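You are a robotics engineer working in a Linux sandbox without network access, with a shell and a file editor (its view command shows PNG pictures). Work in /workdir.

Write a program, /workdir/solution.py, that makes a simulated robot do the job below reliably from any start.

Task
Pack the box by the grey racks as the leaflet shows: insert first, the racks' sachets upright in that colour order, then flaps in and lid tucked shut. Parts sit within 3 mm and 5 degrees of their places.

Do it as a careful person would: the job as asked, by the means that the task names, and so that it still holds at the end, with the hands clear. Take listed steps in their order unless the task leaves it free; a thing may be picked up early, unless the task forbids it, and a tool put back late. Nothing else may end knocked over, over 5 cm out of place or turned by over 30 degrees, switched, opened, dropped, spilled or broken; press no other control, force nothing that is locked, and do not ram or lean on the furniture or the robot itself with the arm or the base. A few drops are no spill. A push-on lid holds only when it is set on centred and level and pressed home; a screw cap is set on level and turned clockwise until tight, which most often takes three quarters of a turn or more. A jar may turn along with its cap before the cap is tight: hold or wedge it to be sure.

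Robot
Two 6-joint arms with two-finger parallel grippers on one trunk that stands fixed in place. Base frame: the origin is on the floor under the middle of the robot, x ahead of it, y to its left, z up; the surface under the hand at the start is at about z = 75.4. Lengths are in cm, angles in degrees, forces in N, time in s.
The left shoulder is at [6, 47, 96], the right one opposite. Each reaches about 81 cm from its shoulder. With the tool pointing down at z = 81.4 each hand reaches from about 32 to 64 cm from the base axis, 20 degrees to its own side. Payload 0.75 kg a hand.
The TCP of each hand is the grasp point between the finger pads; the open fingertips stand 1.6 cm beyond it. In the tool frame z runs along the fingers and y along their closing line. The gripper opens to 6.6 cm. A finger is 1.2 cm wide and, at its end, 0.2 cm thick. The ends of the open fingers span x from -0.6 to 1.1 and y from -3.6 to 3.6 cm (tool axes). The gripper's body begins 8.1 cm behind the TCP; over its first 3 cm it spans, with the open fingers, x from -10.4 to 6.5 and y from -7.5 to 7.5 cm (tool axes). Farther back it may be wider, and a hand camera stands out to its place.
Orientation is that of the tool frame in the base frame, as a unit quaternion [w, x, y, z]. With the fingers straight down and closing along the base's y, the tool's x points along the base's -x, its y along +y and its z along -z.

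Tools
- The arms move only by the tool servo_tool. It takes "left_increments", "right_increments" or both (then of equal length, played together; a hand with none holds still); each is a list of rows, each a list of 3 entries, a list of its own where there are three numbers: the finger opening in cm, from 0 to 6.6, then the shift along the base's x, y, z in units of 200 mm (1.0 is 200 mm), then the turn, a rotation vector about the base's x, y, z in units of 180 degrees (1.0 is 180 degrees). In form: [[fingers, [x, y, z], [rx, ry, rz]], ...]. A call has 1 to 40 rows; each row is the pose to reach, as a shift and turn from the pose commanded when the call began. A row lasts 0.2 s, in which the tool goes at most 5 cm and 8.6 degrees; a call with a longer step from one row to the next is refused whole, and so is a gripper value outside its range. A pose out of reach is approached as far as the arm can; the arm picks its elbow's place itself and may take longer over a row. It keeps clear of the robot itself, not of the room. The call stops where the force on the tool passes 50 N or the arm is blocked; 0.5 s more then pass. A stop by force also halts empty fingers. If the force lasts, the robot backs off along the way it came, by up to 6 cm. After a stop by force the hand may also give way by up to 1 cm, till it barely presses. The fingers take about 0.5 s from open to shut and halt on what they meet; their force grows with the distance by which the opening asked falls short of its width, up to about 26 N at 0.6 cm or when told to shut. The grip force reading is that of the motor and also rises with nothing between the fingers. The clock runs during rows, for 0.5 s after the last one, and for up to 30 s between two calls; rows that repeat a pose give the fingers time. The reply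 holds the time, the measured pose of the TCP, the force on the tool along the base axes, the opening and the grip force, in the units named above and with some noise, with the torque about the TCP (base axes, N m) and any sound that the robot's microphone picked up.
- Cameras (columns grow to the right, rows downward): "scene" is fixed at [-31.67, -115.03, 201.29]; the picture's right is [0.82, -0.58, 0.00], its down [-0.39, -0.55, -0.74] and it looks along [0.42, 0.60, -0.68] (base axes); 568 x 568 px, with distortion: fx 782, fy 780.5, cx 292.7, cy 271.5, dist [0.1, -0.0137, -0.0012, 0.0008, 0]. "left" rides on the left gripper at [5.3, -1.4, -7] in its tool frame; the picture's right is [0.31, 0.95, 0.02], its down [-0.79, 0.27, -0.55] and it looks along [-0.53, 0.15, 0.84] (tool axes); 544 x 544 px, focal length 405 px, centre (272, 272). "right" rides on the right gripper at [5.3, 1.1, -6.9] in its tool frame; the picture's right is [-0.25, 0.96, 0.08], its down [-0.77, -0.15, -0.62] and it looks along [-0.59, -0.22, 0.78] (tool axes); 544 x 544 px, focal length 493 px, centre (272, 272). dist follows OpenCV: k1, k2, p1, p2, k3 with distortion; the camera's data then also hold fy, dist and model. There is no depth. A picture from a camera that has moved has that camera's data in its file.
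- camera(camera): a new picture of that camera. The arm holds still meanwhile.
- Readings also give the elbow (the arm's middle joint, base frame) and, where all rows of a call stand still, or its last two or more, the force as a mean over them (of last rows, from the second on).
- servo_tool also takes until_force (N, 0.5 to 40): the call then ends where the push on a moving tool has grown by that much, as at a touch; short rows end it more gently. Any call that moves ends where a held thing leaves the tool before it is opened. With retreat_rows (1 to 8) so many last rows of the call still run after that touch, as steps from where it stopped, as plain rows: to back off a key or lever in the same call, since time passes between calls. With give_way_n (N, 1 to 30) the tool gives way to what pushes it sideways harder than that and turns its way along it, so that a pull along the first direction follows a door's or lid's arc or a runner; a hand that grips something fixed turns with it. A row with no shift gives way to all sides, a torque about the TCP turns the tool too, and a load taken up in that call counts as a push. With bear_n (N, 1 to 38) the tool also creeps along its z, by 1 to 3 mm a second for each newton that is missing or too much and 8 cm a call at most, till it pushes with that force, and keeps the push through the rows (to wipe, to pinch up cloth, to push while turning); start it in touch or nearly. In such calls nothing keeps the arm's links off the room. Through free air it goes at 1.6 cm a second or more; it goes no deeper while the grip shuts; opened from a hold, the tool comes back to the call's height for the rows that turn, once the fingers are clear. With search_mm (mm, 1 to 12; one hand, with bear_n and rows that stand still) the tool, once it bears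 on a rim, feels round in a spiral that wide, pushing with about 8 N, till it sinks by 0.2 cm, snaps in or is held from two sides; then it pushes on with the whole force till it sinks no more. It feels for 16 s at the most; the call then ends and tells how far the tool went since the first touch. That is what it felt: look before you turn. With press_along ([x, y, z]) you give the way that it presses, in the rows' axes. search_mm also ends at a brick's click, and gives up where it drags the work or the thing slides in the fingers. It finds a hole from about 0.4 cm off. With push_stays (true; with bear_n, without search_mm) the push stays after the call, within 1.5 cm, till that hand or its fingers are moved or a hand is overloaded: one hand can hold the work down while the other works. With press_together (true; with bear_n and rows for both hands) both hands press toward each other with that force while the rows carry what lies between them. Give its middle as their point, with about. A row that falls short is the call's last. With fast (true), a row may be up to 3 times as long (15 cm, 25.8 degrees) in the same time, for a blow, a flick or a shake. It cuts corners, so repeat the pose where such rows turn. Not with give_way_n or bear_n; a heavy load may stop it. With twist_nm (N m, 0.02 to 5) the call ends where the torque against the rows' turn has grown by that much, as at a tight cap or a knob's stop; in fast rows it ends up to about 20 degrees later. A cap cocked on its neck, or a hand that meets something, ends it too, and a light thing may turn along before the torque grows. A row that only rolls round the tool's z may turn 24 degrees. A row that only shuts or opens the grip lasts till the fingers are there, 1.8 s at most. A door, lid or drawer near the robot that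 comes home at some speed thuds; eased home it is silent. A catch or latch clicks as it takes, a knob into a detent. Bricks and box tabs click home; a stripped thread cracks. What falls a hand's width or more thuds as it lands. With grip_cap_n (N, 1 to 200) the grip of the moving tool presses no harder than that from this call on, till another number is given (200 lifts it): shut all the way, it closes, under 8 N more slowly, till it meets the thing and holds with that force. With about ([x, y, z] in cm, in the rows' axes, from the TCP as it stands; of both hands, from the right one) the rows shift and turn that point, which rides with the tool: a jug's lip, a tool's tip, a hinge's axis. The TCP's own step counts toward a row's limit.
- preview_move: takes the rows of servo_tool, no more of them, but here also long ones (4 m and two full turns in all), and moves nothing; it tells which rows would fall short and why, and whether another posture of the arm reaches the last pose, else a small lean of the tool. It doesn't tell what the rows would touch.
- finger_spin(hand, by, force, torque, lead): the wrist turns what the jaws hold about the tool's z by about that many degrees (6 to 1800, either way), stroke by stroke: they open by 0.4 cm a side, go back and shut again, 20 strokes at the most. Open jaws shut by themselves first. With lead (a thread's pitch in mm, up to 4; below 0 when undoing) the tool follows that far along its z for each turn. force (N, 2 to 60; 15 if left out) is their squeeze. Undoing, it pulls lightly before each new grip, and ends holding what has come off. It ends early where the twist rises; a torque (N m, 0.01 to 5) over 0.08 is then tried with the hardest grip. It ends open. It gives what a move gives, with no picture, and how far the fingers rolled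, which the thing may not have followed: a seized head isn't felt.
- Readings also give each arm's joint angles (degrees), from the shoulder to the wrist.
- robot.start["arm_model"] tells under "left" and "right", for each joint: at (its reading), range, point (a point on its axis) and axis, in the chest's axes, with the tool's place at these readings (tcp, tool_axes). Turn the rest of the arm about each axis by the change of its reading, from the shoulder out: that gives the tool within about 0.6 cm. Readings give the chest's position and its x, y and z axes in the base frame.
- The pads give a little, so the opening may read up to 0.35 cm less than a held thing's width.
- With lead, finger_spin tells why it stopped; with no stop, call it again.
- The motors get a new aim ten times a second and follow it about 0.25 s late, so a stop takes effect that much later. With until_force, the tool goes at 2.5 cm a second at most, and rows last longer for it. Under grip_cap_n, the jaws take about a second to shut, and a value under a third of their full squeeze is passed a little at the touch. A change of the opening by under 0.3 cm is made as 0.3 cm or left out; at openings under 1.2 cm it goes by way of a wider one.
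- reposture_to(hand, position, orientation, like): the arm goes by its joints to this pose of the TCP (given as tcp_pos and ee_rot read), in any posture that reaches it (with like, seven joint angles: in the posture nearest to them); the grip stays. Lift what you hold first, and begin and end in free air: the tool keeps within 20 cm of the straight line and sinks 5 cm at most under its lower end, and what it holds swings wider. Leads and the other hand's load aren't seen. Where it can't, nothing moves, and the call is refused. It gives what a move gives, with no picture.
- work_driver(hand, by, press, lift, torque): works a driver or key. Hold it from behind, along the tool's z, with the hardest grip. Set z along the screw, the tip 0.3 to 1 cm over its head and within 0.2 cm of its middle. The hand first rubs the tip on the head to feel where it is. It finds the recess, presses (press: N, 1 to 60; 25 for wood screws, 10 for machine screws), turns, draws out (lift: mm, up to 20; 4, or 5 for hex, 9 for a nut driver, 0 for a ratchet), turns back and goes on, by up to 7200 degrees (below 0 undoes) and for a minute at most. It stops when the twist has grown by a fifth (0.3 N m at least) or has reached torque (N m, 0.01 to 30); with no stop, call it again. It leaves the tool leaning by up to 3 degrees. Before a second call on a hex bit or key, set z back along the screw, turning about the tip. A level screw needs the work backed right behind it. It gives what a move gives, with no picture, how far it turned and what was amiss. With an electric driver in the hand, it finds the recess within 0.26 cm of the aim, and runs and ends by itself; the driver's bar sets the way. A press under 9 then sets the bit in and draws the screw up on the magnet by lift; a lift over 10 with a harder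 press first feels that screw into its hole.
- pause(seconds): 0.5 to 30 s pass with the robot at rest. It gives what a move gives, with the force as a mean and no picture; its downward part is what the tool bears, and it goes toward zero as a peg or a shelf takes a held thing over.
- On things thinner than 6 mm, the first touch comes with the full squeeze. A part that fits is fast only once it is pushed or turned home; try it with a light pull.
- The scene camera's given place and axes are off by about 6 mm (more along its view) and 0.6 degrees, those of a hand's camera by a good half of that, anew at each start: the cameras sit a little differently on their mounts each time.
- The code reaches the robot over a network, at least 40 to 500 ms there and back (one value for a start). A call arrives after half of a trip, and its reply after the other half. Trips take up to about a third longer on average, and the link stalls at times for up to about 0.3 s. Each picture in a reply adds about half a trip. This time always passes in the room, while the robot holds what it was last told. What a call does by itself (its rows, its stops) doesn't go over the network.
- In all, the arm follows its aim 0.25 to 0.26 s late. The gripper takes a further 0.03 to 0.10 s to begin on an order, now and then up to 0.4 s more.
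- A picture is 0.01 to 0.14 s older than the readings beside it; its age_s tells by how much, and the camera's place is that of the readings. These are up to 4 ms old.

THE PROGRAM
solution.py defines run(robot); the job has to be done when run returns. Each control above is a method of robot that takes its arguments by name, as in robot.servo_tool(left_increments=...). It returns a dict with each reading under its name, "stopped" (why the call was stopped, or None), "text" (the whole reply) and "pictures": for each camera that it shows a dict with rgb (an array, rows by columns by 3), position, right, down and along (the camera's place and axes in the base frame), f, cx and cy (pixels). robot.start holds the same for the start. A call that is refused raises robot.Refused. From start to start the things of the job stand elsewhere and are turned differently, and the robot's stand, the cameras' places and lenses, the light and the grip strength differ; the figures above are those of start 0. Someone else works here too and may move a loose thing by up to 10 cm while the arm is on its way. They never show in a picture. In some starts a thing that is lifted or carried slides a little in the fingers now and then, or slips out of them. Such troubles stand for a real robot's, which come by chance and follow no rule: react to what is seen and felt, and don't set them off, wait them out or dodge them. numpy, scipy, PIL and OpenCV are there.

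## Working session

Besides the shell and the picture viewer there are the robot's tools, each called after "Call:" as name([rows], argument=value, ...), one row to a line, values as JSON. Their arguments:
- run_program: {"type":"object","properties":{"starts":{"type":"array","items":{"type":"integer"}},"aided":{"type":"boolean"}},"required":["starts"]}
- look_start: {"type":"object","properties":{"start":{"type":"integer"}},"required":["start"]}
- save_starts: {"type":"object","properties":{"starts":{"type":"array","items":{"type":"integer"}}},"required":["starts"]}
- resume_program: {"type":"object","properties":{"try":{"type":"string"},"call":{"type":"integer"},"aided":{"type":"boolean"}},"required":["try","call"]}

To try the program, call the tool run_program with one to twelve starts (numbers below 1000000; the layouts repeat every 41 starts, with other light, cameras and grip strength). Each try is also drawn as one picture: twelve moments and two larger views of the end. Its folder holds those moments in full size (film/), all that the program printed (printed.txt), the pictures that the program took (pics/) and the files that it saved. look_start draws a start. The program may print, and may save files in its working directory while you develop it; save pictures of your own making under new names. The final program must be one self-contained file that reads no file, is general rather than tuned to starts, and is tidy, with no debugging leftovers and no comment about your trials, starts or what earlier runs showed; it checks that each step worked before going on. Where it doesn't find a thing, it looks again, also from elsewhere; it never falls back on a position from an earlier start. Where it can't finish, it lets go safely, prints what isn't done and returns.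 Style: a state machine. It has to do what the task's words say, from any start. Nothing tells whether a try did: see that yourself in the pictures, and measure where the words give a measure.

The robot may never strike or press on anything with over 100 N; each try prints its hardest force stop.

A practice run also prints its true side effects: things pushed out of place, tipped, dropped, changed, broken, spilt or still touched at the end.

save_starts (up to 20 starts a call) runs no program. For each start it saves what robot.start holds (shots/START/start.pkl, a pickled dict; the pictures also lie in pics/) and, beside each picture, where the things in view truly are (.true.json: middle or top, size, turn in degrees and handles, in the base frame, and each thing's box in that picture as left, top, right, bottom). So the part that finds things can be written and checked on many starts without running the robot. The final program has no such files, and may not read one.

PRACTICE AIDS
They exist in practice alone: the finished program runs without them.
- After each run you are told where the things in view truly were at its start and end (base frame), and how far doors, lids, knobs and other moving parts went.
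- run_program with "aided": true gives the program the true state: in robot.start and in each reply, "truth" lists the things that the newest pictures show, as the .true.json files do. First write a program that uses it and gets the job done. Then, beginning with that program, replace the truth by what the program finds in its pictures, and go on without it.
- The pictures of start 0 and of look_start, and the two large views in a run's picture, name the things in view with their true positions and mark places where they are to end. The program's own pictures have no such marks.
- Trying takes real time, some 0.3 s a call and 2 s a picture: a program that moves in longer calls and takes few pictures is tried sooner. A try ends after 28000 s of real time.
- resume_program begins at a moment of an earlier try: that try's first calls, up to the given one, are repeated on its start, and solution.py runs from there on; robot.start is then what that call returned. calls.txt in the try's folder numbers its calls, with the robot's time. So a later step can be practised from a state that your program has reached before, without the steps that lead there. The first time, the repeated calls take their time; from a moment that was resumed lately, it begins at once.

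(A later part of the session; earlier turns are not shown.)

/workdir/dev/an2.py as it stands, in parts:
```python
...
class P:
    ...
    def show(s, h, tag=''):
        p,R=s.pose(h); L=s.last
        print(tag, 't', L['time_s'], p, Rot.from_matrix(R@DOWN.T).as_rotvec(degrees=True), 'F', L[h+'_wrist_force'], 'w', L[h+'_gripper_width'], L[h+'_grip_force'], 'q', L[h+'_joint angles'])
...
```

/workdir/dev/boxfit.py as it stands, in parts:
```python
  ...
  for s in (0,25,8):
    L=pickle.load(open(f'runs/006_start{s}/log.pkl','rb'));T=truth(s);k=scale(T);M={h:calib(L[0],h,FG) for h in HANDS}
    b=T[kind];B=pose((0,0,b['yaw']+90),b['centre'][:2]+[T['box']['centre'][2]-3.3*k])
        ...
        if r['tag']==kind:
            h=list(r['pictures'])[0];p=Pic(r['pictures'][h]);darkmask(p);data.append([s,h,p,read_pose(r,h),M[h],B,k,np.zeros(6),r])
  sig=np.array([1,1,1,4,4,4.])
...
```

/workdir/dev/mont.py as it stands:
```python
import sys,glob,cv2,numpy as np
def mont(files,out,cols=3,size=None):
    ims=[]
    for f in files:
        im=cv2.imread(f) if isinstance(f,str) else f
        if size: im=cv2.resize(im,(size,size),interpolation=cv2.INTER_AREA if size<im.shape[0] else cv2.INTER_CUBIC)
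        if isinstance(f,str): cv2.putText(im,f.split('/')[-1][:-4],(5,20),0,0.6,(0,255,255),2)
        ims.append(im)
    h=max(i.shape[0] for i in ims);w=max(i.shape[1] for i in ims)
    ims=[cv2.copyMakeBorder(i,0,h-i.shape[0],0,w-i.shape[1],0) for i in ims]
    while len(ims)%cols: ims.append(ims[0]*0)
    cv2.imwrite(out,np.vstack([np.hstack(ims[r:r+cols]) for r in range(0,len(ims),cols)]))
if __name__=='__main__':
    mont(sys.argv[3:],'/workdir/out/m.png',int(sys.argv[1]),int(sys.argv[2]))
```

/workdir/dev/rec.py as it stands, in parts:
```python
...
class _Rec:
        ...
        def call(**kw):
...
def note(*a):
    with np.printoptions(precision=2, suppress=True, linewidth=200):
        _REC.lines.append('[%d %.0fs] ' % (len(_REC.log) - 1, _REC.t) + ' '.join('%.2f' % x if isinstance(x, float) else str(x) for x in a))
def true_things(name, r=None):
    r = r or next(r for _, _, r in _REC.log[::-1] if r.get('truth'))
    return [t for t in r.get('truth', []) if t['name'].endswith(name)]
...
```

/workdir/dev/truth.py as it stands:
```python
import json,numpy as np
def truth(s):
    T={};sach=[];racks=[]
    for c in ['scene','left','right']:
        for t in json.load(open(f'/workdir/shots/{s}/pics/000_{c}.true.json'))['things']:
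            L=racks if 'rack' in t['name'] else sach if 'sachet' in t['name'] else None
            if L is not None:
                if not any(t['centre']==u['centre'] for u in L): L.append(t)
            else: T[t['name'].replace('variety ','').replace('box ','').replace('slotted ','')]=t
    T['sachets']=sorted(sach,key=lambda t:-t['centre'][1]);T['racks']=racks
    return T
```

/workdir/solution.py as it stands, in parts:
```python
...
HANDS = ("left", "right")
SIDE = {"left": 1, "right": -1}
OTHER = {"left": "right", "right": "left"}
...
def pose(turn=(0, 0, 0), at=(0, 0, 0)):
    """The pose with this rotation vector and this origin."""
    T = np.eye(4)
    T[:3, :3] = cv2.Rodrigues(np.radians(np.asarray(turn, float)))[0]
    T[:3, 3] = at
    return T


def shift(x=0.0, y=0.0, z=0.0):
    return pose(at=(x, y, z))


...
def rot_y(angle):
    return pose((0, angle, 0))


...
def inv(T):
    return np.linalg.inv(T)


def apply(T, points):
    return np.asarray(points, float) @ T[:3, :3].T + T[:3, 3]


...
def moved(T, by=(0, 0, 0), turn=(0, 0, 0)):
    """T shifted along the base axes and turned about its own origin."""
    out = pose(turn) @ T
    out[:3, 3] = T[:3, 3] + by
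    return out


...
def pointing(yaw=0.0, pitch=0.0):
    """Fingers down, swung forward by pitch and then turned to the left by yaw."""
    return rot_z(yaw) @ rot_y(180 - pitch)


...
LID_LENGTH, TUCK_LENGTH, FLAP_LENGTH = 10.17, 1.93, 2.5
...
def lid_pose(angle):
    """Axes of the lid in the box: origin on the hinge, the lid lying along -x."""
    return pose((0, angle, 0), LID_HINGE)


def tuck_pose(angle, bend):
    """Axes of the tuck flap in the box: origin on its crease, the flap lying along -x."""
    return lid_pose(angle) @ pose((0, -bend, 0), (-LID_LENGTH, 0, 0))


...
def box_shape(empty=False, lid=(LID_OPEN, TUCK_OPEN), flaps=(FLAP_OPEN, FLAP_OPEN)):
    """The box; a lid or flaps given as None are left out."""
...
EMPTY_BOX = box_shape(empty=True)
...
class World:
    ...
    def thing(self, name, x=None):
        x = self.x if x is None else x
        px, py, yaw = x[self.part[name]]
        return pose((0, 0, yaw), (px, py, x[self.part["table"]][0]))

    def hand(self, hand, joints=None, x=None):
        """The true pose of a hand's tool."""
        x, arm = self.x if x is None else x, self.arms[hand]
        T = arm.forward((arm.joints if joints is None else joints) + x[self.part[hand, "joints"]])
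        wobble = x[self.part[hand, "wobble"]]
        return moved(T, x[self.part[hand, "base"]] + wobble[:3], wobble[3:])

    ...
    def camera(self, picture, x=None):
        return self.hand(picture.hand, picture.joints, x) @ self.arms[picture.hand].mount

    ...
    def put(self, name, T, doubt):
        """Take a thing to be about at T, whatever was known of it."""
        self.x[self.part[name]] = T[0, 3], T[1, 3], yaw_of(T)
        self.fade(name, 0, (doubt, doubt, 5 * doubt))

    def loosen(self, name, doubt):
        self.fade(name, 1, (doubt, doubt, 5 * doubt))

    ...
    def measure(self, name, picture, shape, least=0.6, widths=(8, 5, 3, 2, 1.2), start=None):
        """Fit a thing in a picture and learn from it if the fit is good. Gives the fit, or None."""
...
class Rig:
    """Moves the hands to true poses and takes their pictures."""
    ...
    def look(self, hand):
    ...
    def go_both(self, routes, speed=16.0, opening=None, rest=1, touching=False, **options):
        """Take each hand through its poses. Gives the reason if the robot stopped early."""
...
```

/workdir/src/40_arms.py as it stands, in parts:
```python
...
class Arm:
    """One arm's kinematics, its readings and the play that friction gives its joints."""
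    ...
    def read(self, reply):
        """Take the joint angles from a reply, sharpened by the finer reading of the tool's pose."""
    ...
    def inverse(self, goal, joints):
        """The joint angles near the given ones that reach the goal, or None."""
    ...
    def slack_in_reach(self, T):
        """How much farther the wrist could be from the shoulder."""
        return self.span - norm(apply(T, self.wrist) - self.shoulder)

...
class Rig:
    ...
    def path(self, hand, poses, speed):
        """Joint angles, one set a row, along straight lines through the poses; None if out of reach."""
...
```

View /workdir/start0/pics/000_scene.png

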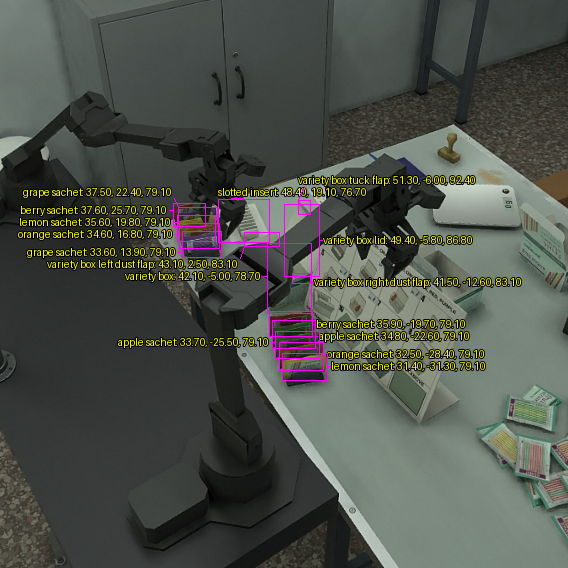

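```bash
cd /workdir && python3 dev/mont.py 3 480 runs/008_start25/pics/{002_left,003_right,006_left,008_left,011_left,045_right}.png && python3 -c "
import sys; sys.path.insert(0,'dev')
from truth import *
for s in range(40):
    T=truth(s)
    b=T.get('box');i=T.get('insert');l=T.get('leaflet')
    S=T['sachets']
    print(s,'box',b and (b['centre'][:2],round(b['yaw']+90)),'ins',i and (i['centre'][:2],round(i['yaw'])),'n',len(S),'L',S[0]['centre'][:2],S[4]['centre'][:2],'R',S[-5]['centre'][:2],S[-1]['centre'][:2])
"
```

```text
[ WARN:0@0.055] global loadsave.cpp:275 findDecoder imread_('runs/008_start25/pics/045_right.png'): can't open/read file: check file path/integrity
Traceback (most recent call last):
  File "/workdir/dev/mont.py", line 14, in <module>
    mont(sys.argv[3:],'/workdir/out/m.png',int(sys.argv[1]),int(sys.argv[2]))
    ~~~~^^^^^^^^^^^^^^^^^^^^^^^^^^^^^^^^^^^^^^^^^^^^^^^^^^^^^^^^^^^^^^^^^^^^^
  File "/workdir/dev/mont.py", line 6, in mont
    if size: im=cv2.resize(im,(size,size),interpolation=cv2.INTER_AREA if size<im.shape[0] else cv2.INTER_CUBIC)
                                                                               ^^^^^^^^
AttributeError: 'NoneType' object has no attribute 'shape'
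```

View /workdir/out/m.png

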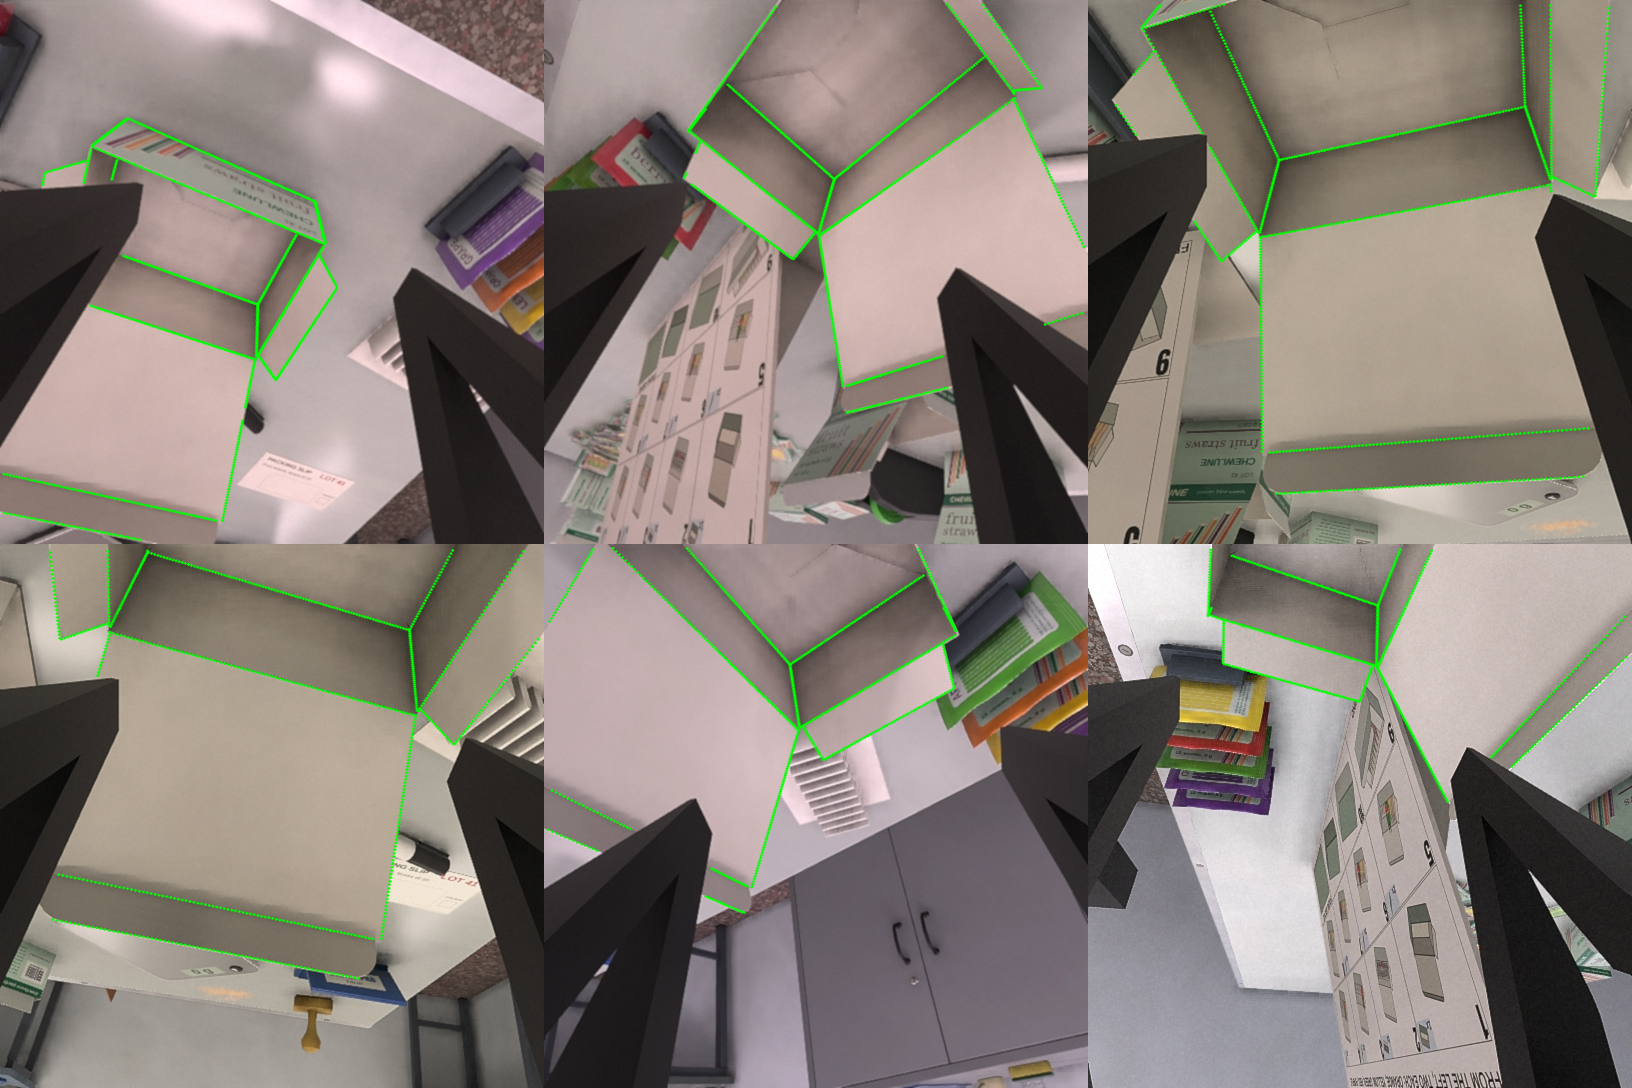

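```bash
cd /workdir && python3 -c "
import sys; sys.path.insert(0,'dev')
from truth import *
r=lambda v:tuple(int(round(x)) for x in v[:2])
for s in range(40):
    T=truth(s)
    b=T.get('box');i=T.get('insert');l=T.get('leaflet')
    S=T['sachets']
    print(s,'box',b and (r(b['centre']),round(b['yaw']+90)),'ins',i and (r(i['centre']),round(i['yaw'])),'n',len(S),'L',r(S[0]['centre']),r(S[4]['centre']),'R',r(S[-5]['centre']),r(S[-1]['centre']), l and (r(l['centre']),l['yaw']))
"; python3 -c "
import json
for t in json.load(open('/workdir/shots/25/pics/000_scene.true.json'))['things']: print(str(t)[:420])
" | head -9
```

```text
0 box ((42, -5), -6) ins ((48, 19), 73) n 10 L (38, 26) (34, 14) R (36, -20) (31, -31) None
1 box ((46, 1), -13) ins ((52, 18), -111) n 10 L (39, 27) (39, 14) R (40, -17) (44, -29) None
2 box ((44, -3), 0) ins ((50, 15), -86) n 10 L (37, 23) (38, 10) R (36, -14) (34, -26) None
3 box ((47, 8), 16) ins ((48, 32), -88) n 10 L (32, 34) (32, 22) R (37, -2) (38, -15) None
4 box ((51, 3), 24) ins ((62, 22), -82) n 10 L (49, 27) (44, 17) R (45, -12) (50, -23) None
5 box ((39, 9), -13) ins ((50, 30), -96) n 10 L (38, 35) (38, 24) R (39, -7) (36, -19) None
6 box ((49, 2), 13) ins ((54, 28), -79) n 10 L (40, 30) (38, 18) R (45, -14) (42, -26) None
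7 box ((46, 1), -29) ins ((47, 19), -98) n 10 L (34, 28) (34, 16) R (33, -16) (37, -28) None
8 box ((43, -3), -11) ins ((49, 19), -92) n 10 L (38, 25) (37, 12) R (34, -19) (35, -31) None
9 box ((44, 9), -34) ins ((48, 28), -89) n 10 L (32, 34) (32, 22) R (38, -9) (41, -21) None
10 box ((47, -2), -14) ins ((54, 18), -97) n 10 L (38, 21) (37, 8) R (37, -18) (38, -31) None
11 box ((44, 4), 25) ins ((52, 26), -68) n 10 L (36, 28) (41, 18) R (42, -16) (44, -28) None
12 box ((50, 10), -7) ins ((56, 30), -70) n 10 L (42, 39) (40, 28) R (46, -1) (44, -13) None
13 box ((54, 7), -28) ins ((58, 27), 82) n 10 L (45, 34) (43, 22) R (40, -4) (43, -17) None
14 box ((38, -1), 95) ins ((48, 15), -86) n 10 L (37, 24) (32, 12) R (32, -16) (32, -28) None
15 box ((49, -7), -22) ins ((54, 11), -83) n 10 L (38, 15) (43, 3) R (44, -26) (41, -40) None
16 box ((54, 8), -7) ins ((55, 24), -106) n 10 L (41, 33) (41, 21) R (42, -6) (44, -18) None
17 box ((47, 11), 16) ins ((48, 29), 116) n 9 L (33, 35) (39, -4) R (39, -4) (38, -16) None
18 box ((47, 1), 74) ins ((55, 23), -90) n 10 L (44, 26) (43, 14) R (43, -13) (43, -25) ((62, -33), -81.0)
19 box ((43, 2), -36) ins ((56, 22), -98) n 10 L (45, 32) (44, 19) R (41, -10) (42, -23) None
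20 box ((48, 2), -9) ins ((53, 22), 93) n 10 L (37, 26) (35, 14) R (32, -13) (33, -25) ((48, -30), -87.0)
21 box ((54, -5), 5) ins ((57, 16), -88) n 10 L (45, 23) (41, 11) R (40, -19) (37, -31) ((53, -37), -96.0)
22 box ((46, 5), -13) ins ((51, 22), -98) n 10 L (39, 30) (37, 17) R (37, -11) (39, -24) None
23 box ((50, 0), 3) ins ((49, 21), -82) n 10 L (37, 24) (35, 12) R (42, -22) (45, -34) None
24 box ((46, -2), 31) ins ((47, 20), -94) n 9 L (33, 24) (36, 12) R (36, 12) (36, -31) ((50, -35), -92.0)
25 box ((40, 1), -3) ins ((51, 18), -110) n 10 L (32, 25) (34, 13) R (37, -13) (38, -25) None
26 box ((46, -2), 13) ins ((60, 20), -6) n 10 L (46, 22) (44, 10) R (41, -14) (39, -26) None
27 box ((44, -2), 0) ins ((52, 14), 91) n 9 L (41, 24) (37, 12) R (37, 12) (36, -33) ((52, -33), -92.0)
28 box ((42, 6), 44) ins ((49, 23), -88) n 10 L (36, 32) (38, 20) R (32, -12) (32, -24) ((45, -26), -95.0)
29 box ((43, 2), -32) ins ((50, 22), -98) n 10 L (39, 34) (38, 22) R (29, -9) (28, -22) None
30 box ((48, -3), 13) ins ((51, 17), 106) n 10 L (36, 22) (40, 10) R (42, -17) (43, -29) None
31 box ((38, 4), -19) ins ((50, 21), -94) n 10 L (38, 28) (37, 15) R (33, -12) (32, -25) None
32 box ((45, -2), -16) ins ((54, 25), -75) n 10 L (38, 31) (40, 19) R (47, -14) (49, -26) None
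33 box ((50, 11), 12) ins ((54, 31), -86) n 10 L (38, 37) (40, 25) R (39, -6) (38, -18) None
34 box ((44, -3), 4) ins ((48, 20), -78) n 10 L (31, 17) (32, 5) R (32, -12) (32, -24) ((50, -34), -87.0)
35 box ((48, -4), 11) ins ((55, 14), -78) n 10 L (43, 21) (40, 9) R (40, -20) (35, -31) None
36 box ((52, -1), 10) ins ((57, 22), -84) n 10 L (43, 26) (45, 12) R (50, -16) (47, -28) None
37 box ((50, 2), -27) ins ((51, 20), -109) n 10 L (38, 21) (36, 9) R (37, -19) (35, -31) None
38 box ((45, 5), 73) ins ((53, 25), -103) n 10 L (40, 30) (34, 19) R (39, -8) (32, -19) None
39 box ((44, 11), -2) ins ((50, 31), -80) n 10 L (34, 36) (38, 23) R (37, -1) (35, -14) None
{'name': 'variety box', 'centre': [40.2, 0.7, 79.0], 'size': [13.7, 10.2, 6.5], 'yaw': -93.0, 'tilt': 0, 'foot_top_z': [75.8, 82.2], 'box': [240, 204, 304, 285]}
{'name': 'slotted insert', 'centre': [50.6, 18.2, 77.1], 'size': [13.1, 9.6, 2.6], 'yaw': -110.0, 'tilt': 0, 'foot_top_z': [75.8, 78.4], 'box': [236, 154, 277, 205]}
{'name': 'orange sachet', 'centre': [37.3, -18.9, 79.5], 'corners': [[32.7, -18.8, 77.7], [32.7, -19.0, 76.6], [41.8, -18.9, 76.6], [41.8, -18.7, 77.7]], 'top_z': 82.4, 'box': [289, 303, 331, 345]}
{'name': 'orange sachet', 'centre': [33.7, 15.9, 79.5], 'corners': [[29.3, 15.0, 76.6], [29.3, 14.9, 77.7], [38.2, 16.9, 77.7], [38.1, 17.0, 76.6]], 'top_z': 82.4, 'box': [172, 195, 204, 235]}
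{'name': 'lemon sachet', 'centre': [38.1, -24.9, 79.5], 'corners': [[33.5, -24.9, 82.4], [33.5, -25.0, 76.6], [42.6, -24.9, 77.7], [42.6, -24.8, 82.4]], 'top_z': 82.4, 'box': [313, 324, 356, 368]}
{'name': 'lemon sachet', 'centre': [33.1, 18.9, 79.5], 'corners': [[28.7, 18.0, 76.6], [28.7, 17.9, 77.7], [37.5, 19.8, 77.7], [37.5, 19.9, 76.6]], 'top_z': 82.4, 'box': [161, 184, 197, 227]}
{'name': 'apple sachet', 'centre': [34.4, 13.0, 79.5], 'corners': [[30.0, 12.1, 77.7], [30.0, 11.9, 76.6], [38.8, 13.9, 76.6], [38.8, 14.0, 77.7]], 'top_z': 82.4, 'box': [183, 207, 205, 243]}
{'name': 'apple sachet', 'centre': [31.7, 24.8, 79.5], 'corners': [[27.3, 23.9, 77.7], [27.4, 23.8, 76.6], [36.2, 25.7, 76.6], [36.1, 25.8, 77.7]], 'top_z': 82.4, 'box': [140, 171, 176, 212]}
{'name': 'berry sachet', 'centre': [37.2, -15.8, 79.5], 'corners': [[32.7, -15.8, 76.6], [32.7, -15.9, 77.7], [41.7, -15.8, 77.7], [41.7, -15.7, 76.6]], 'top_z': 82.4, 'box': [278, 291, 320, 334]}
```

```bash
cd /workdir && cat > dev/x2.py <<'EOF'
def run(robot):
    rig=Rig(robot);W=rig.world
    b=true_things('variety box')[0]
    W.put('box',pose((0,0,b['yaw']+90),b['centre']),1)
    def go(h,*P,**k):
        r=rig.go(h,*P,**k); return r
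    def ang(tag,cam='right'):
        r=robot.camera(camera=cam)
        note(tag,sorted((t['name'][12:17],t['now']) for t in r['truth'] if 'now' in t),[(t['centre'],t['yaw'],t['tilt']) for t in true_things('variety box',r)],
             'tips',*[apply(inv(B())@W.hand('left'),[.76,s*rig.arms['left'].width/2,1.6])[::2]/W.scale for s in(-1,1)])
    B=lambda:W.thing('box')
    def tip(x,y,z,R): return B()@shift(*(W.scale*np.array([x,y,z])))@R@shift(-0.27,0,-1.6)
    home={h:shift(27,SIDE[h]*20,106)@pointing(0,-8) for h in HANDS}
    rig.go_both({h:[home[h]] for h in HANDS})
    for h in HANDS: rig.look(h)
    watch={h:B()@shift(-6,SIDE[h]*22,16)@pointing(-SIDE[h]*80,22) for h in HANDS}
    wide=(20,14,8,5,3,2,1.2)
    for h in HANDS:
        go(h,B()@shift(-8,SIDE[h]*2,22)@pointing(0,5)); W.measure('box',rig.look(h),EMPTY_BOX,widths=wide)
        go(h,B()@shift(-6,SIDE[h]*8,20)@pointing(0,15),watch[h]); W.measure('box',rig.look(h),EMPTY_BOX)
    for h in HANDS[::-1]:
        s=SIDE[h];R=pointing(-s*50,25)
        go(h,tip(-1.5,s*10,12,R),tip(-1.5,s*10,7.9,R),opening=0)
        go(h,tip(-1.5,s*7,8.0,R),tip(-1.5,s*6,7.6,R),tip(-1.5,s*5.0,6.7,R),speed=4); ang('flap down',OTHER[h])
        go(h,tip(-1.5,s*5.0,11,R),speed=6); ang('flap free',OTHER[h])
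        go(h,tip(-1.5,s*4.8,6.7,R),speed=6); ang('flap down2',OTHER[h])
        if h=='left': robot.pause(seconds=10)
        go(h,tip(-1.5,s*5.0,12,R),speed=6); ang('flap free2',OTHER[h])
        go(h,watch[h],opening=6.6)
        W.loosen('box',.8);W.measure('box',rig.look(h),box_shape(True,flaps=None),widths=wide)
    h='left'
    def hp(a,r,w,lean=5,off=0):
        P=apply(lid_pose(a),[-r,0,off])
        return B()@shift(*(W.scale*P))@rot_y(-lean)@pointing(-90,15)@shift(-0.76,-w/2,-1.6)
    go(h,moved(watch[h],(0,0,8)),moved(hp(115,8,6.6,off=2),(0,0,8)),hp(115,8,6.6,off=2)); ang('behind')
    go(h,*[hp(a,8,6.6) for a in (100,85,70,55)],speed=6); ang('55')
    go(h,hp(40,7.5,6.6),hp(28,7,6.6),hp(17,6,6.6),speed=4); ang('17')
    for a,bend in [(17,38),(22,55),(26,68),(29,78),(31,88),(32,98)]:
        Q=apply(tuck_pose(a,bend),[-TUCK_LENGTH,0,0]);P=apply(lid_pose(a),[-6,0,0])
        w=-(apply(rot_y(5),Q-P)[0])*W.scale
        go(h,hp(a,6,w),speed=3,opening=w,rest=2); ang('a%d b%d w%.1f'%(a,bend,w))
    for a in (24,18,13,10,7,4):
        go(h,hp(a,5.9,w),speed=3); ang('a%d'%a)
    w=5.5
    go(h,hp(4,5.9,w),speed=3,opening=w); ang('open')
    go(h,hp(-3,5.9,w),speed=3,opening=w,touching=True); ang('press')
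    go(h,moved(hp(0,5.9,w),(0,0,8)),speed=5); ang('free')
    robot.pause(seconds=3);ang('3s','scene')
EOF
cat src/[1-4]*.py dev/x2.py dev/rec.py > solution.py
```

```text
(no output)
```

Call:
run_program(starts=[25], aided=true)

```text
start 25: the program ran to its end; ended at 55 s after 34 calls; force stops 0; side effects: none; picture: runs/009_start25/film.png
truly, at the start (base frame, cm): variety box middle [40.2, 0.7, 79.0], turned -93.0 degrees; slotted insert middle [50.6, 18.2, 77.1], turned -110.0 degrees; orange sachet middle [37.3, -18.9, 79.5]; orange sachet middle [33.7, 15.9, 79.5]; lemon sachet middle [38.1, -24.9, 79.5]; lemon sachet middle [33.1, 18.9, 79.5]; apple sachet middle [34.4, 13.0, 79.5]; apple sachet middle [31.7, 24.8, 79.5]; berry sachet middle [37.2, -15.8, 79.5]; berry sachet middle [37.2, -12.8, 79.5]; grape sachet middle [37.3, -21.9, 79.5]; grape sachet middle [32.4, 21.9, 79.5]; variety box left dust flap middle [40.9, 8.1, 83.3], turned to 118.0 degrees (shut 0.0, open 150.0); variety box right dust flap middle [40.0, -6.6, 83.3], turned to 118.0 degrees (shut 0.0, open 150.0); variety box tuck flap middle [49.3, 0.2, 92.3], turned to 62.0 degrees (shut 10.0, open 80.0); variety box lid middle [47.4, 0.3, 87.0], turned to 115.0 degrees (shut 0.0, open 115.0)
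truly, at the end (base frame, cm): variety box middle [40.7, 1.3, 79.0], turned -94.0 degrees; slotted insert middle [50.6, 18.2, 77.1], turned -110.0 degrees; orange sachet middle [37.3, -18.9, 79.5]; orange sachet middle [33.7, 15.9, 79.5]; lemon sachet middle [38.1, -24.9, 79.5]; lemon sachet middle [33.1, 18.9, 79.5]; apple sachet middle [34.4, 13.0, 79.5]; apple sachet middle [31.7, 24.8, 79.5]; berry sachet middle [37.2, -15.8, 79.5]; berry sachet middle [37.2, -12.8, 79.5]; grape sachet middle [37.3, -21.9, 79.5]; grape sachet middle [32.4, 21.9, 79.5]; sachet rack middle [33.1, 18.9, 77.2], turned -77.0 degrees; sachet rack middle [37.3, -18.9, 77.2], turned -89.0 degrees; variety box left dust flap middle [41.5, 7.2, 83.0], turned to 42.1 degrees (shut 0.0, open 150.0); variety box right dust flap middle [40.6, -4.8, 83.2], turned to 56.0 degrees (shut 0.0, open 150.0)
truly, parts that move: variety box left dust flap turns from 0 (shut) to 150 (open) degrees: 118 at the start, -0 to 118 on the way, 42.1 at the end; variety box right dust flap turns from 0 (shut) to 150 (open) degrees: 118 at the start, 29.3 to 118 on the way, 56 at the end; variety box tuck flap turns from 10 (shut) to 80 (open) degrees: 62 at the start, 62 to 62 on the way, 62 at the end; variety box lid turns from 0 (shut) to 115 (open) degrees: 115 at the start, 115 to 115.1 on the way, 115.1 at the end
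 r
  File "solution.py", line 563, in go
    return self.go_both({hand: poses}, **how)
           ~~~~~~~~~~~~^^^^^^^^^^^^^^^^^^^^^^
  File "solution.py", line 571, in go_both
    raise Trouble(f"a place is out of the {hand} hand's reach")
<run_path>.Trouble: a place is out of the left hand's reach
```

```bash
cd /workdir && cut -c1-200 runs/009_start25/notes.txt | grep -v measure | head -12; cat > dev/lib.py <<'EOF'
import glob,pickle,sys
sys.path.insert(0,'/workdir/dev')
for _f in sorted(glob.glob('/workdir/src/*.py')): exec(compile(open(_f).read(),_f,'exec'))
from truth import truth
from mont import mont
np.set_printoptions(precision=2,suppress=True,linewidth=200)
def start(s): return pickle.load(open(f'/workdir/shots/{s}/start.pkl','rb'))
EOF
cat > /tmp/a.py <<'EOF'
exec(open('/workdir/dev/lib.py').read())
S=start(25)
for h in HANDS:
    a=Arm(S,h);print(a.range.T,a.joints)
a=Arm(S,'left')
q0=a.inverse(shift(27,20,106)@pointing(0,-8),a.joints);print(q0)
for p in [(40,0,84),(50,0,90),(50,0,98),(35,20,90)]:
  for yaw in (-120,-90,-45,0,45,90):
    print(p,yaw,a.inverse(shift(*p)@pointing(yaw,15),q0),round(a.slack_in_reach(shift(*p)@pointing(yaw,15)),1))
EOF
python3 /tmp/a.py
```

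```text
[14 22s] flap down [('left ', 118.0), ('lid', 115.0), ('right', 29.3), ('tuck ', 62.0)] [([40.6, 2.5, 79.0], -95.0, 0)] tips [-9.9 15. ] [-3.31 14.59]
[16 24s] flap free [('left ', 118.0), ('lid', 115.0), ('right', 56.0), ('tuck ', 62.0)] [([40.6, 2.5, 79.0], -95.0, 0)] tips [-9.9 15. ] [-3.31 14.59]
[18 26s] flap down2 [('left ', 118.0), ('lid', 115.0), ('right', 32.1), ('tuck ', 62.0)] [([40.6, 2.5, 79.0], -95.0, 0)] tips [-9.89 15.  ] [-3.31 14.59]
[20 28s] flap free2 [('left ', 118.0), ('lid', 115.0), ('right', 56.0), ('tuck ', 62.0)] [([40.6, 2.5, 79.0], -95.0, 0)] tips [-9.89 15.  ] [-3.31 14.59]
[24 36s] TEXT ['heard: thud']
[25 36s] flap down [('left ', -0.0), ('lid', 115.0), ('right', 56.0)] [([40.7, 1.4, 79.0], -94.0, 0)] tips [-1.48  6.65] [-1.48  6.65]
[27 38s] flap free [('left ', 42.4), ('lid', 115.0), ('right', 56.0), ('tuck ', 62.0)] [([40.8, 1.3, 79.0], -94.0, 0)] tips [-1.89 10.03] [-1.89 10.03]
[29 40s] flap down2 [('left ', 20.8), ('lid', 115.0), ('right', 56.0), ('tuck ', 62.0)] [([40.8, 1.3, 79.0], -94.0, 0)] tips [-1.96  6.98] [-1.96  6.98]
[32 52s] flap free2 [('left ', 42.1), ('lid', 115.1), ('right', 56.0), ('tuck ', 62.0)] [([40.7, 1.3, 79.0], -94.0, 0)] tips [-1.92 11.37] [-1.92 11.37]
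[34 55s] Traceback (most recent call last):
  File "solution.py", line 709, in run
    try: _run(_REC)
[[-175. -104.    2. -175. -105. -175.]
 [ 175.   70.  178.  175.  126.  175.]] [50.36  8.23 81.9  -0.02 90.59 50.3 ]
[[-175. -104.    2. -175. -105. -175.]
 [ 175.   70.  178.  175.  126.  175.]] [61.18 22.68 59.08  0.09 99.29 61.19]
[48.61  0.12 90.3   6.05 94.9  48.81]
(40, 0, 84) -120 [ 49.3   50.67  53.06  14.85  71.81 -74.85] 4.0
(40, 0, 84) -90 [ 50.9   45.3   63.34  10.82  60.1  -43.62] 6.1
(40, 0, 84) -45 [55.   43.15 67.41 -3.15 54.75 11.44] 7.1
(40, 0, 84) 0 [ 58.45  48.21  57.79 -13.86  66.67  63.1 ] 4.9
(40, 0, 84) 45 [ 59.05  61.11  32.71 -14.5   89.9  104.51] 1.1
(40, 0, 84) 90 None -2.1
(50, 0, 90) -120 None -3.9
(50, 0, 90) -90 None -1.6
(50, 0, 90) -45 None -0.1
(50, 0, 90) 0 None -1.9
(50, 0, 90) 45 None -5.6
(50, 0, 90) 90 None -9.0
(50, 0, 98) -120 None -6.0
(50, 0, 98) -90 None -3.8
(50, 0, 98) -45 None -2.4
(50, 0, 98) 0 None -4.0
(50, 0, 98) 45 None -7.6
(50, 0, 98) 90 None -10.9
(35, 20, 90) -120 [ 35.51  13.1  105.99  17.15  60.57 -92.96] 19.5
(35, 20, 90) -90 [ 36.99   9.02 111.88  15.38  50.99 -61.92] 21.9
(35, 20, 90) -45 [ 42.65   6.02 116.04   0.89  43.    -2.96] 23.6
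(35, 20, 90) 0 [ 48.55   8.57 112.52 -14.67  49.83  57.11] 22.2
(35, 20, 90) 45 [ 50.39  14.73 103.55 -16.59  64.13 102.94] 18.6
(35, 20, 90) 90 [ 47.94  20.64  94.38 -10.25  76.41 141.31] 15.3
```

```bash
cd /workdir && python3 - <<'EOF'
s=open('dev/x2.py').read()
s=s.replace("""        go(h,tip(-1.5,s*5.0,11,R),speed=6); ang('flap free',OTHER[h])
        go(h,tip(-1.5,s*4.8,6.7,R),speed=6); ang('flap down2',OTHER[h])
        if h=='left': robot.pause(seconds=10)
""","")
s=s.replace("[-r,0,off]","[-r,np.interp(a,[40,90],[0,4]),off]").replace("pointing(-90,15)","pointing(-90,np.interp(a,[40,90],[15,30]))")
s=s.replace("hp(115,8,6.6,off=2),(0,0,8)","hp(115,8,6.6,off=2),(0,0,6)")
s=s.replace("def hp(a,r,w,lean=5,off=0):","def hp(a,r,w,off=0):\n        lean=np.interp(a,[40,100],[5,-12])")
open('dev/x2.py','w').write(s)
EOF
cat src/[1-4]*.py dev/x2.py dev/rec.py > solution.py
```

```text
(no output)
```

Call:
run_program(starts=[25], aided=true)

```text
start 25: the program ran to its end; ended at 76 s after 63 calls; force stops 0; side effects: none; picture: runs/010_start25/film.png
truly, at the start (base frame, cm): variety box middle [40.2, 0.7, 79.0], turned -93.0 degrees; slotted insert middle [50.6, 18.2, 77.1], turned -110.0 degrees; orange sachet middle [37.3, -18.9, 79.5]; orange sachet middle [33.7, 15.9, 79.5]; lemon sachet middle [38.1, -24.9, 79.5]; lemon sachet middle [33.1, 18.9, 79.5]; apple sachet middle [34.4, 13.0, 79.5]; apple sachet middle [31.7, 24.8, 79.5]; berry sachet middle [37.2, -15.8, 79.5]; berry sachet middle [37.2, -12.8, 79.5]; grape sachet middle [37.3, -21.9, 79.5]; grape sachet middle [32.4, 21.9, 79.5]; variety box left dust flap middle [40.9, 8.1, 83.3], turned to 118.0 degrees (shut 0.0, open 150.0); variety box right dust flap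 middle [40.0, -6.6, 83.3], turned to 118.0 degrees (shut 0.0, open 150.0); variety box tuck flap middle [49.3, 0.2, 92.3], turned to 62.0 degrees (shut 10.0, open 80.0); variety box lid middle [47.4, 0.3, 87.0], turned to 115.0 degrees (shut 0.0, open 115.0)
truly, at the end (base frame, cm): variety box middle [34.0, 1.1, 79.0], turned -100.0 degrees; slotted insert middle [50.6, 18.2, 77.1], turned -110.0 degrees; orange sachet middle [37.3, -18.9, 79.5]; orange sachet middle [33.7, 15.9, 79.5]; lemon sachet middle [38.1, -24.9, 79.5]; lemon sachet middle [33.1, 18.9, 79.5]; apple sachet middle [34.4, 13.0, 79.5]; apple sachet middle [31.7, 24.8, 79.5]; berry sachet middle [37.2, -15.8, 79.5]; berry sachet middle [37.2, -12.8, 79.5]; grape sachet middle [37.3, -21.9, 79.5]; grape sachet middle [32.4, 21.9, 79.5]; variety box lid middle [38.3, 0.4, 87.4], turned to 81.9 degrees (shut 0.0, open 115.0); variety box tuck flap middle [37.0, 0.6, 92.9], turned to 62.6 degrees (shut 10.0, open 80.0); variety box left dust flap middle [35.3, 6.9, 83.1], turned to 42.5 degrees (shut 0.0, open 150.0); variety box right dust flap middle [33.2, -5.0, 83.3], turned to 57.2 degrees (shut 0.0, open 150.0)
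truly, parts that move: variety box left dust flap turns from 0 (shut) to 150 (open) degrees: 118 at the start, -0 to 118 on the way, 42.5 at the end; variety box right dust flap turns from 0 (shut) to 150 (open) degrees: 118 at the start, 30 to 118 on the way, 57.2 at the end; variety box tuck flap turns from 10 (shut) to 80 (open) degrees: 62 at the start, 12.9 to 62.6 on the way, 62.6 at the end; variety box lid turns from 0 (shut) to 115 (open) degrees: 115 at the start, 69.1 to 115 on the way, 81.9 at the end
```

```bash
cd /workdir && cut -c1-200 runs/010_start25/notes.txt | grep -v measure | tr -d "'()," ; ls runs/010_start25/pics/*right.png | xargs -n1 basename | tr '\n' ' '
```

```text
[14 22s] flap down [left  118.0 lid 115.0 right 30.0 tuck  62.0] [[40.6 2.5 79.0] -95.0 0] tips [-9.83 14.87] [-3.26 14.47]
[16 24s] flap free2 [left  118.0 lid 115.0 right 57.4 tuck  62.0] [[40.5 2.5 79.0] -95.0 0] tips [-9.83 14.87] [-3.26 14.47]
[20 32s] TEXT [heard: thud]
[21 32s] flap down [left  -0.0 lid 115.0 right 57.4] [[40.7 1.3 79.0] -95.0 0] tips [-1.43  6.66] [-1.43  6.66]
[22 34s] TEXT [heard: thud]
[23 34s] flap free2 [left  42.5 lid 115.0 right 57.4 tuck  62.0] [[40.6 1.3 79.0] -94.0 0] tips [-2.07 11.18] [-2.07 11.18]
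[27 40s] behind [left  42.5 lid 115.0 right 57.4 tuck  62.0] [[40.6 1.3 79.0] -94.0 0] tips [ 4.08 13.55] [10.62 12.12]
[29 44s] 55 [left  42.5 lid 70.7 right 57.4 tuck  62.0] [[38.8 0.7 79.0] -93.0 0] tips [-5.85 13.5 ] [ 0.85 13.63]
[31 47s] 17 [left  42.5 lid 70.6 right 56.9 tuck  46.3] [[35.5 0.4 79.0] -91.0 0] tips [-7.55  8.06] [-0.84  8.67]
[33 49s] a17 b38 w5.6 [left  42.5 lid 70.5 right 56.8 tuck  32.9] [[35.2 0.3 79.1] -94.0 1] tips [-6.42  7.82] [-0.74  8.25]
[35 51s] a22 b55 w5.3 [left  42.5 lid 74.9 right 57.1 tuck  46.1] [[35.1 0.3 79.0] -94.0 0] tips [-5.53  8.5 ] [-0.17  8.99]
[37 52s] a26 b68 w5.0 [left  42.5 lid 81.6 right 57.1 tuck  59.5] [[35.1 0.3 79.0] -94.0 0] tips [-5.16  9.22] [-0.06  9.68]
[39 54s] a29 b78 w4.8 [left  42.5 lid 83.1 right 57.1 tuck  59.5] [[35.1 0.3 79.0] -94.0 0] tips [-4.84  9.45] [-0.06  9.87]
[41 56s] a31 b88 w4.5 [left  42.5 lid 83.1 right 57.1 tuck  59.5] [[35.1 0.3 79.0] -94.0 0] tips [-4.33  9.36] [0.15 9.77]
[43 57s] a32 b98 w4.2 [left  42.5 lid 83.1 right 57.1 tuck  59.5] [[35.1 0.3 79.0] -94.0 0] tips [-4.12  9.57] [0.04 9.93]
[45 59s] a24 [left  42.5 lid 83.1 right 57.1 tuck  43.1] [[35.1 0.3 79.0] -94.0 0] tips [-4.48  8.98] [-0.31  9.28]
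[47 60s] a18 [left  42.5 lid 79.7 right 57.1 tuck  23.3] [[35.2 0.3 79.2] -95.0 2] tips [-4.65  8.2 ] [-0.49  8.59]
[49 62s] a13 [left  42.5 lid 82.8 right 57.1 tuck  14.0] [[35.1 0.3 79.0] -95.0 0] tips [-4.83  7.96] [-0.67  8.31]
[51 63s] a10 [left  42.5 lid 78.9 right 57.1 tuck  13.4] [[35.2 0.2 79.2] -95.0 3] tips [-4.54  7.86] [-0.38  8.27]
[53 64s] a7 [left  42.5 lid 76.5 right 57.1 tuck  12.9] [[35.3 0.2 79.4] -95.0 4] tips [-4.44  7.79] [-0.2   8.23]
[55 66s] a4 [left  42.5 lid 76.7 right 57.1 tuck  13.1] [[35.3 0.2 79.3] -95.0 4] tips [-4.49  7.79] [-0.25  8.23]
[57 67s] open [left  42.5 lid 70.0 right 55.8 tuck  17.7] [[35.4 0.2 79.5] -96.0 6] tips [-5.92  7.49] [-0.22  8.1 ]
[59 69s] press [left  42.5 lid 69.1 right 53.8 tuck  17.6] [[35.4 0.1 79.5] -96.0 6] tips [-5.83  7.44] [-0.17  8.09]
[61 72s] free [left  42.5 lid 81.9 right 57.2 tuck  62.6] [[34.0 1.1 79.0] -100.0 0] tips [-7.56 11.14] [-1.99 11.36]
[63 75s] 3s [left  42.5 lid 81.9 right 57.2 tuck  62.6] [[34.0 1.1 79.0] -100.0 0] tips [-7.56 11.14] [-1.99 11.36]
[63 75s] real 88.50 cpu 0.89
000_right.png 003_right.png 011_right.png 013_right.png 022_right.png 026_right.png 028_right.png 033_right.png 035_right.png 038_right.png 040_right.png 042_right.png 045_right.png 047_right.png 049_right.png 051_right.png 054_right.png 056_right.png 058_right.png 060_right.png 063_right.png 065_right.png 067_right.png 069_right.png 072_right.png 
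```

```bash
cd /workdir && cat > dev/show.py <<'EOF'
# show.py run cols size call... : hand pictures of the given calls, turned upright
import sys,pickle,glob,cv2,numpy as np
sys.path.insert(0,'/workdir/dev')
from mont import mont
d=sorted(glob.glob('/workdir/runs/'+sys.argv[1]+'*'))[0]
L=pickle.load(open(d+'/log.pkl','rb'));ims=[]
for c in sys.argv[4:]:
    c=int(c)
    while not L[c][2].get('pictures'): c+=1
    for n,p in L[c][2]['pictures'].items():
        im=np.ascontiguousarray(np.asarray(p['rgb'],np.uint8)[...,::-1])
        if n!='scene': im=np.ascontiguousarray(im[::-1,::-1])
        cv2.putText(im,f'{c} {n}',(5,25),0,0.8,(0,255,255),2);ims.append(im)
mont(ims,'/workdir/out/m.png',int(sys.argv[2]),int(sys.argv[3]))
EOF
python3 dev/show.py 010 3 420 27 29 31 35 53 63
```

```text
(no output)
```

View /workdir/out/m.png

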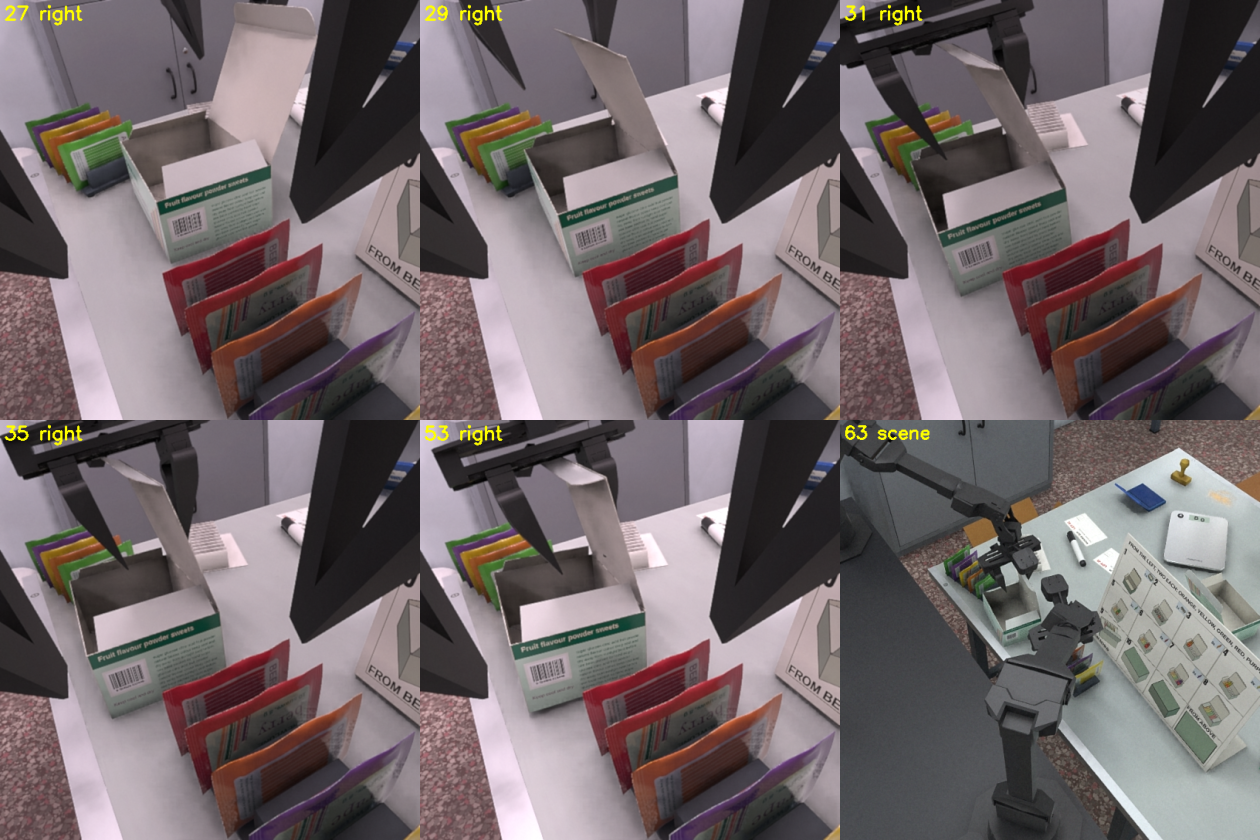

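```bash
cd /workdir && ls runs/007_start21/pics runs/006_start0/pics | grep png | tr '\n' ' '; grep -n "rack" -i dev/vis0.py dev/an2.py dev/boxfit.py | head; cat dev/boxfit.py | head -50
```

```text
000_left.png 000_right.png 000_scene.png 003_left.png 005_left.png 008_left.png 010_left.png 013_left.png 015_left.png 017_left.png 019_left.png 022_left.png 024_left.png 026_left.png 028_left.png 030_left.png 033_left.png 035_left.png 037_left.png 039_left.png 041_left.png 044_left.png 046_left.png 048_left.png 050_left.png 052_left.png 055_left.png 057_left.png 059_left.png 061_left.png 068_left.png 071_left.png 073_left.png 075_left.png 078_left.png 080_left.png 085_right.png 088_right.png 090_right.png 093_right.png 095_right.png 097_right.png 099_right.png 102_right.png 104_right.png 000_left.png 000_right.png 000_scene.png exec(open('/workdir/dev/vis0.py').read())
FG=[0.757, -0.211, -1.502, 0.357, 0.231, 1.203, 1.189, 1.598]
def mir(S): S=np.array(S,float); return np.concatenate([S,S*[1,-1,1]])
def boxm(g):
    hf,hs,hb,fz,lw,lx,lz,tx,tz,dy,dz,d0,d1,d2,d3,band,w,lw0,xf,xb,wf,lf=g; l=6.98
    S=np.concatenate([[[[-xf,-l,hf],[-xf,l,hf]],[[xb,-l,hb],[xb,l,hb]],[[-wf,-l,0],[-wf,l,0]],[[w,-l,fz],[w,l,fz]],[[lx,-6.6,lz],[lx,6.6,lz]],[[tx,-5.8,tz],[tx,5.8,tz]]],
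      mir([[[-w,l,hs],[w,l,hs]],[[-w,lf,fz],[w,lf,fz]],[[-wf,l,0],[-xf,l,hs]],[[w,lf,0],[w,lf,hs]],[[w,lw0,hb],[lx,lw,lz]],[[d0,dy,dz],[d1,dy,dz]],[[d2,l,hs],[d0,dy,dz]],[[d3,l,hs],[d1,dy,dz]],[[-w,l+.08,band],[w,l+.08,band]]])])
    F=np.concatenate([[[[-w,-l,0],[-w,l,0],[-w,-l,hf]],[[w,-l,0],[w,l,0],[w,-l,hb]],[[w,-lw,hb],[w,lw,hb],[lx,-lw,lz]],[[lx,-lw,lz],[lx,lw,lz],[tx,-lw,tz]]],
      mir([[[-w,l,0],[w,l,0],[-w,l,hs]],[[d2,l,hs],[d3,l,hs],[d2,dy,dz]]])])
    return S,F
def insm(g):
    pitch,rl,tw,bw,sh,pw,pl=g;top=2.7;S=[];F=[]
    for i in range(-5,6):
        y=i*pitch
        for s in(1,-1):
            S+=[[[-rl,y+s*tw,top],[rl,y+s*tw,top]],[[-rl,y+s*bw,sh],[rl,y+s*bw,sh]]]+[[[e*rl,y+s*bw,0.3],[e*rl,y+s*bw,sh]] for e in(1,-1)]
            F+=[[[-rl-.02,y+s*bw,0],[rl+.02,y+s*bw,0],[-rl-.02,y+s*bw,sh]]]
        F+=[[[-rl,y,0],[rl,y,0],[-rl,y,top]]]
    for s in (1,-1): S+=[[[s*pw,-pl,.05],[s*pw,pl,.05]]]+[[[e*pw,s*pl,.05],[e*rl,s*pl,.05]] for e in(1,-1)]
    return np.array(S,float),np.array(F,float)
if __name__=='__main__':
  kind=sys.argv[1]
  mod,g={'box':(boxm,np.array([6.6, 6.517, 6.738, 0.1, 6.903, 9.47, 15.97, 9.092, 17.838, 8.172, 8.777, -3.846, 4.523, -4.32, 4.919, 5.2, 5.194, 6.879,5.1,5.19,5.19,6.95])),'insert':(insm,np.array([1.277,2.21,.11,.28,2.35,4.88,6.69]))}[kind]
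  data=[]
  for s in (0,25,8):
    L=pickle.load(open(f'runs/006_start{s}/log.pkl','rb'));T=truth(s);k=scale(T);M={h:calib(L[0],h,FG) for h in HANDS}
    b=T[kind];B=pose((0,0,b['yaw']+90),b['centre'][:2]+[T['box']['centre'][2]-3.3*k])
    for r in L[1:]:
        if r['tag']==kind:
            h=list(r['pictures'])[0];p=Pic(r['pictures'][h]);darkmask(p);data.append([s,h,p,read_pose(r,h),M[h],B,k,np.zeros(6),r])
  sig=np.array([1,1,1,4,4,4.])
  for it in range(4):
    items=[];ims=[];out=[]
    for d in data:
        s,h,p,H,M,B,k,x,r=d
        def T(x,H=H,M=M,B=B): return inv(moved(H,x[:3],x[3:])@M)@B
        S,F=mod(g)
        mo=lambda x:(apply(T(x),S*k),apply(T(x),F*k))
        if it==0:
            c=[fit(p,mo,np.random.randn(6)*[.4,.4,.4,2,2,2],sig,(20,12,8,5,3,2) if kind=='box' else (8,5,3,2),x0=np.zeros(6),step=.8) for _ in range(6 if kind=='box' else 30)];x=max(c,key=lambda c:c[1])[0]
        x,q,o=fit(p,mo,x,sig,(5,4) if it==0 else (3,2,1.5),x0=np.zeros(6));d[7]=x
        if q>.55: items.append((p,lambda g,x,T=T,k=k:apply(T(x),mod(g)[0]*k),x,np.zeros(6),sig,o))
        ims.append(draw(p,*mo(x)));out.append((s,h,np.array(r[h+'_joint angles'])[[0,1,3,4,5,6]],x,q,H,o['H']))
    g,rms=shape_step(items,g,[.1 if i not in ((0,3,19,21) if kind=='box' else (5,6)) else 1e-6 for i in range(len(g))]);print(len(items),len(data),g.round(3).tolist(),rms)
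  pickle.dump(out,open(f'out/{kind}err.pkl','wb'))
  for o in out:
      if kind!='box':print(*o[:4],round(o[4],2))
  mont([ims[i] for i in ([0,2,37,42,65,75] if kind=='box' else [0,1,8,9,13,16])],'out/m.png',3)
```

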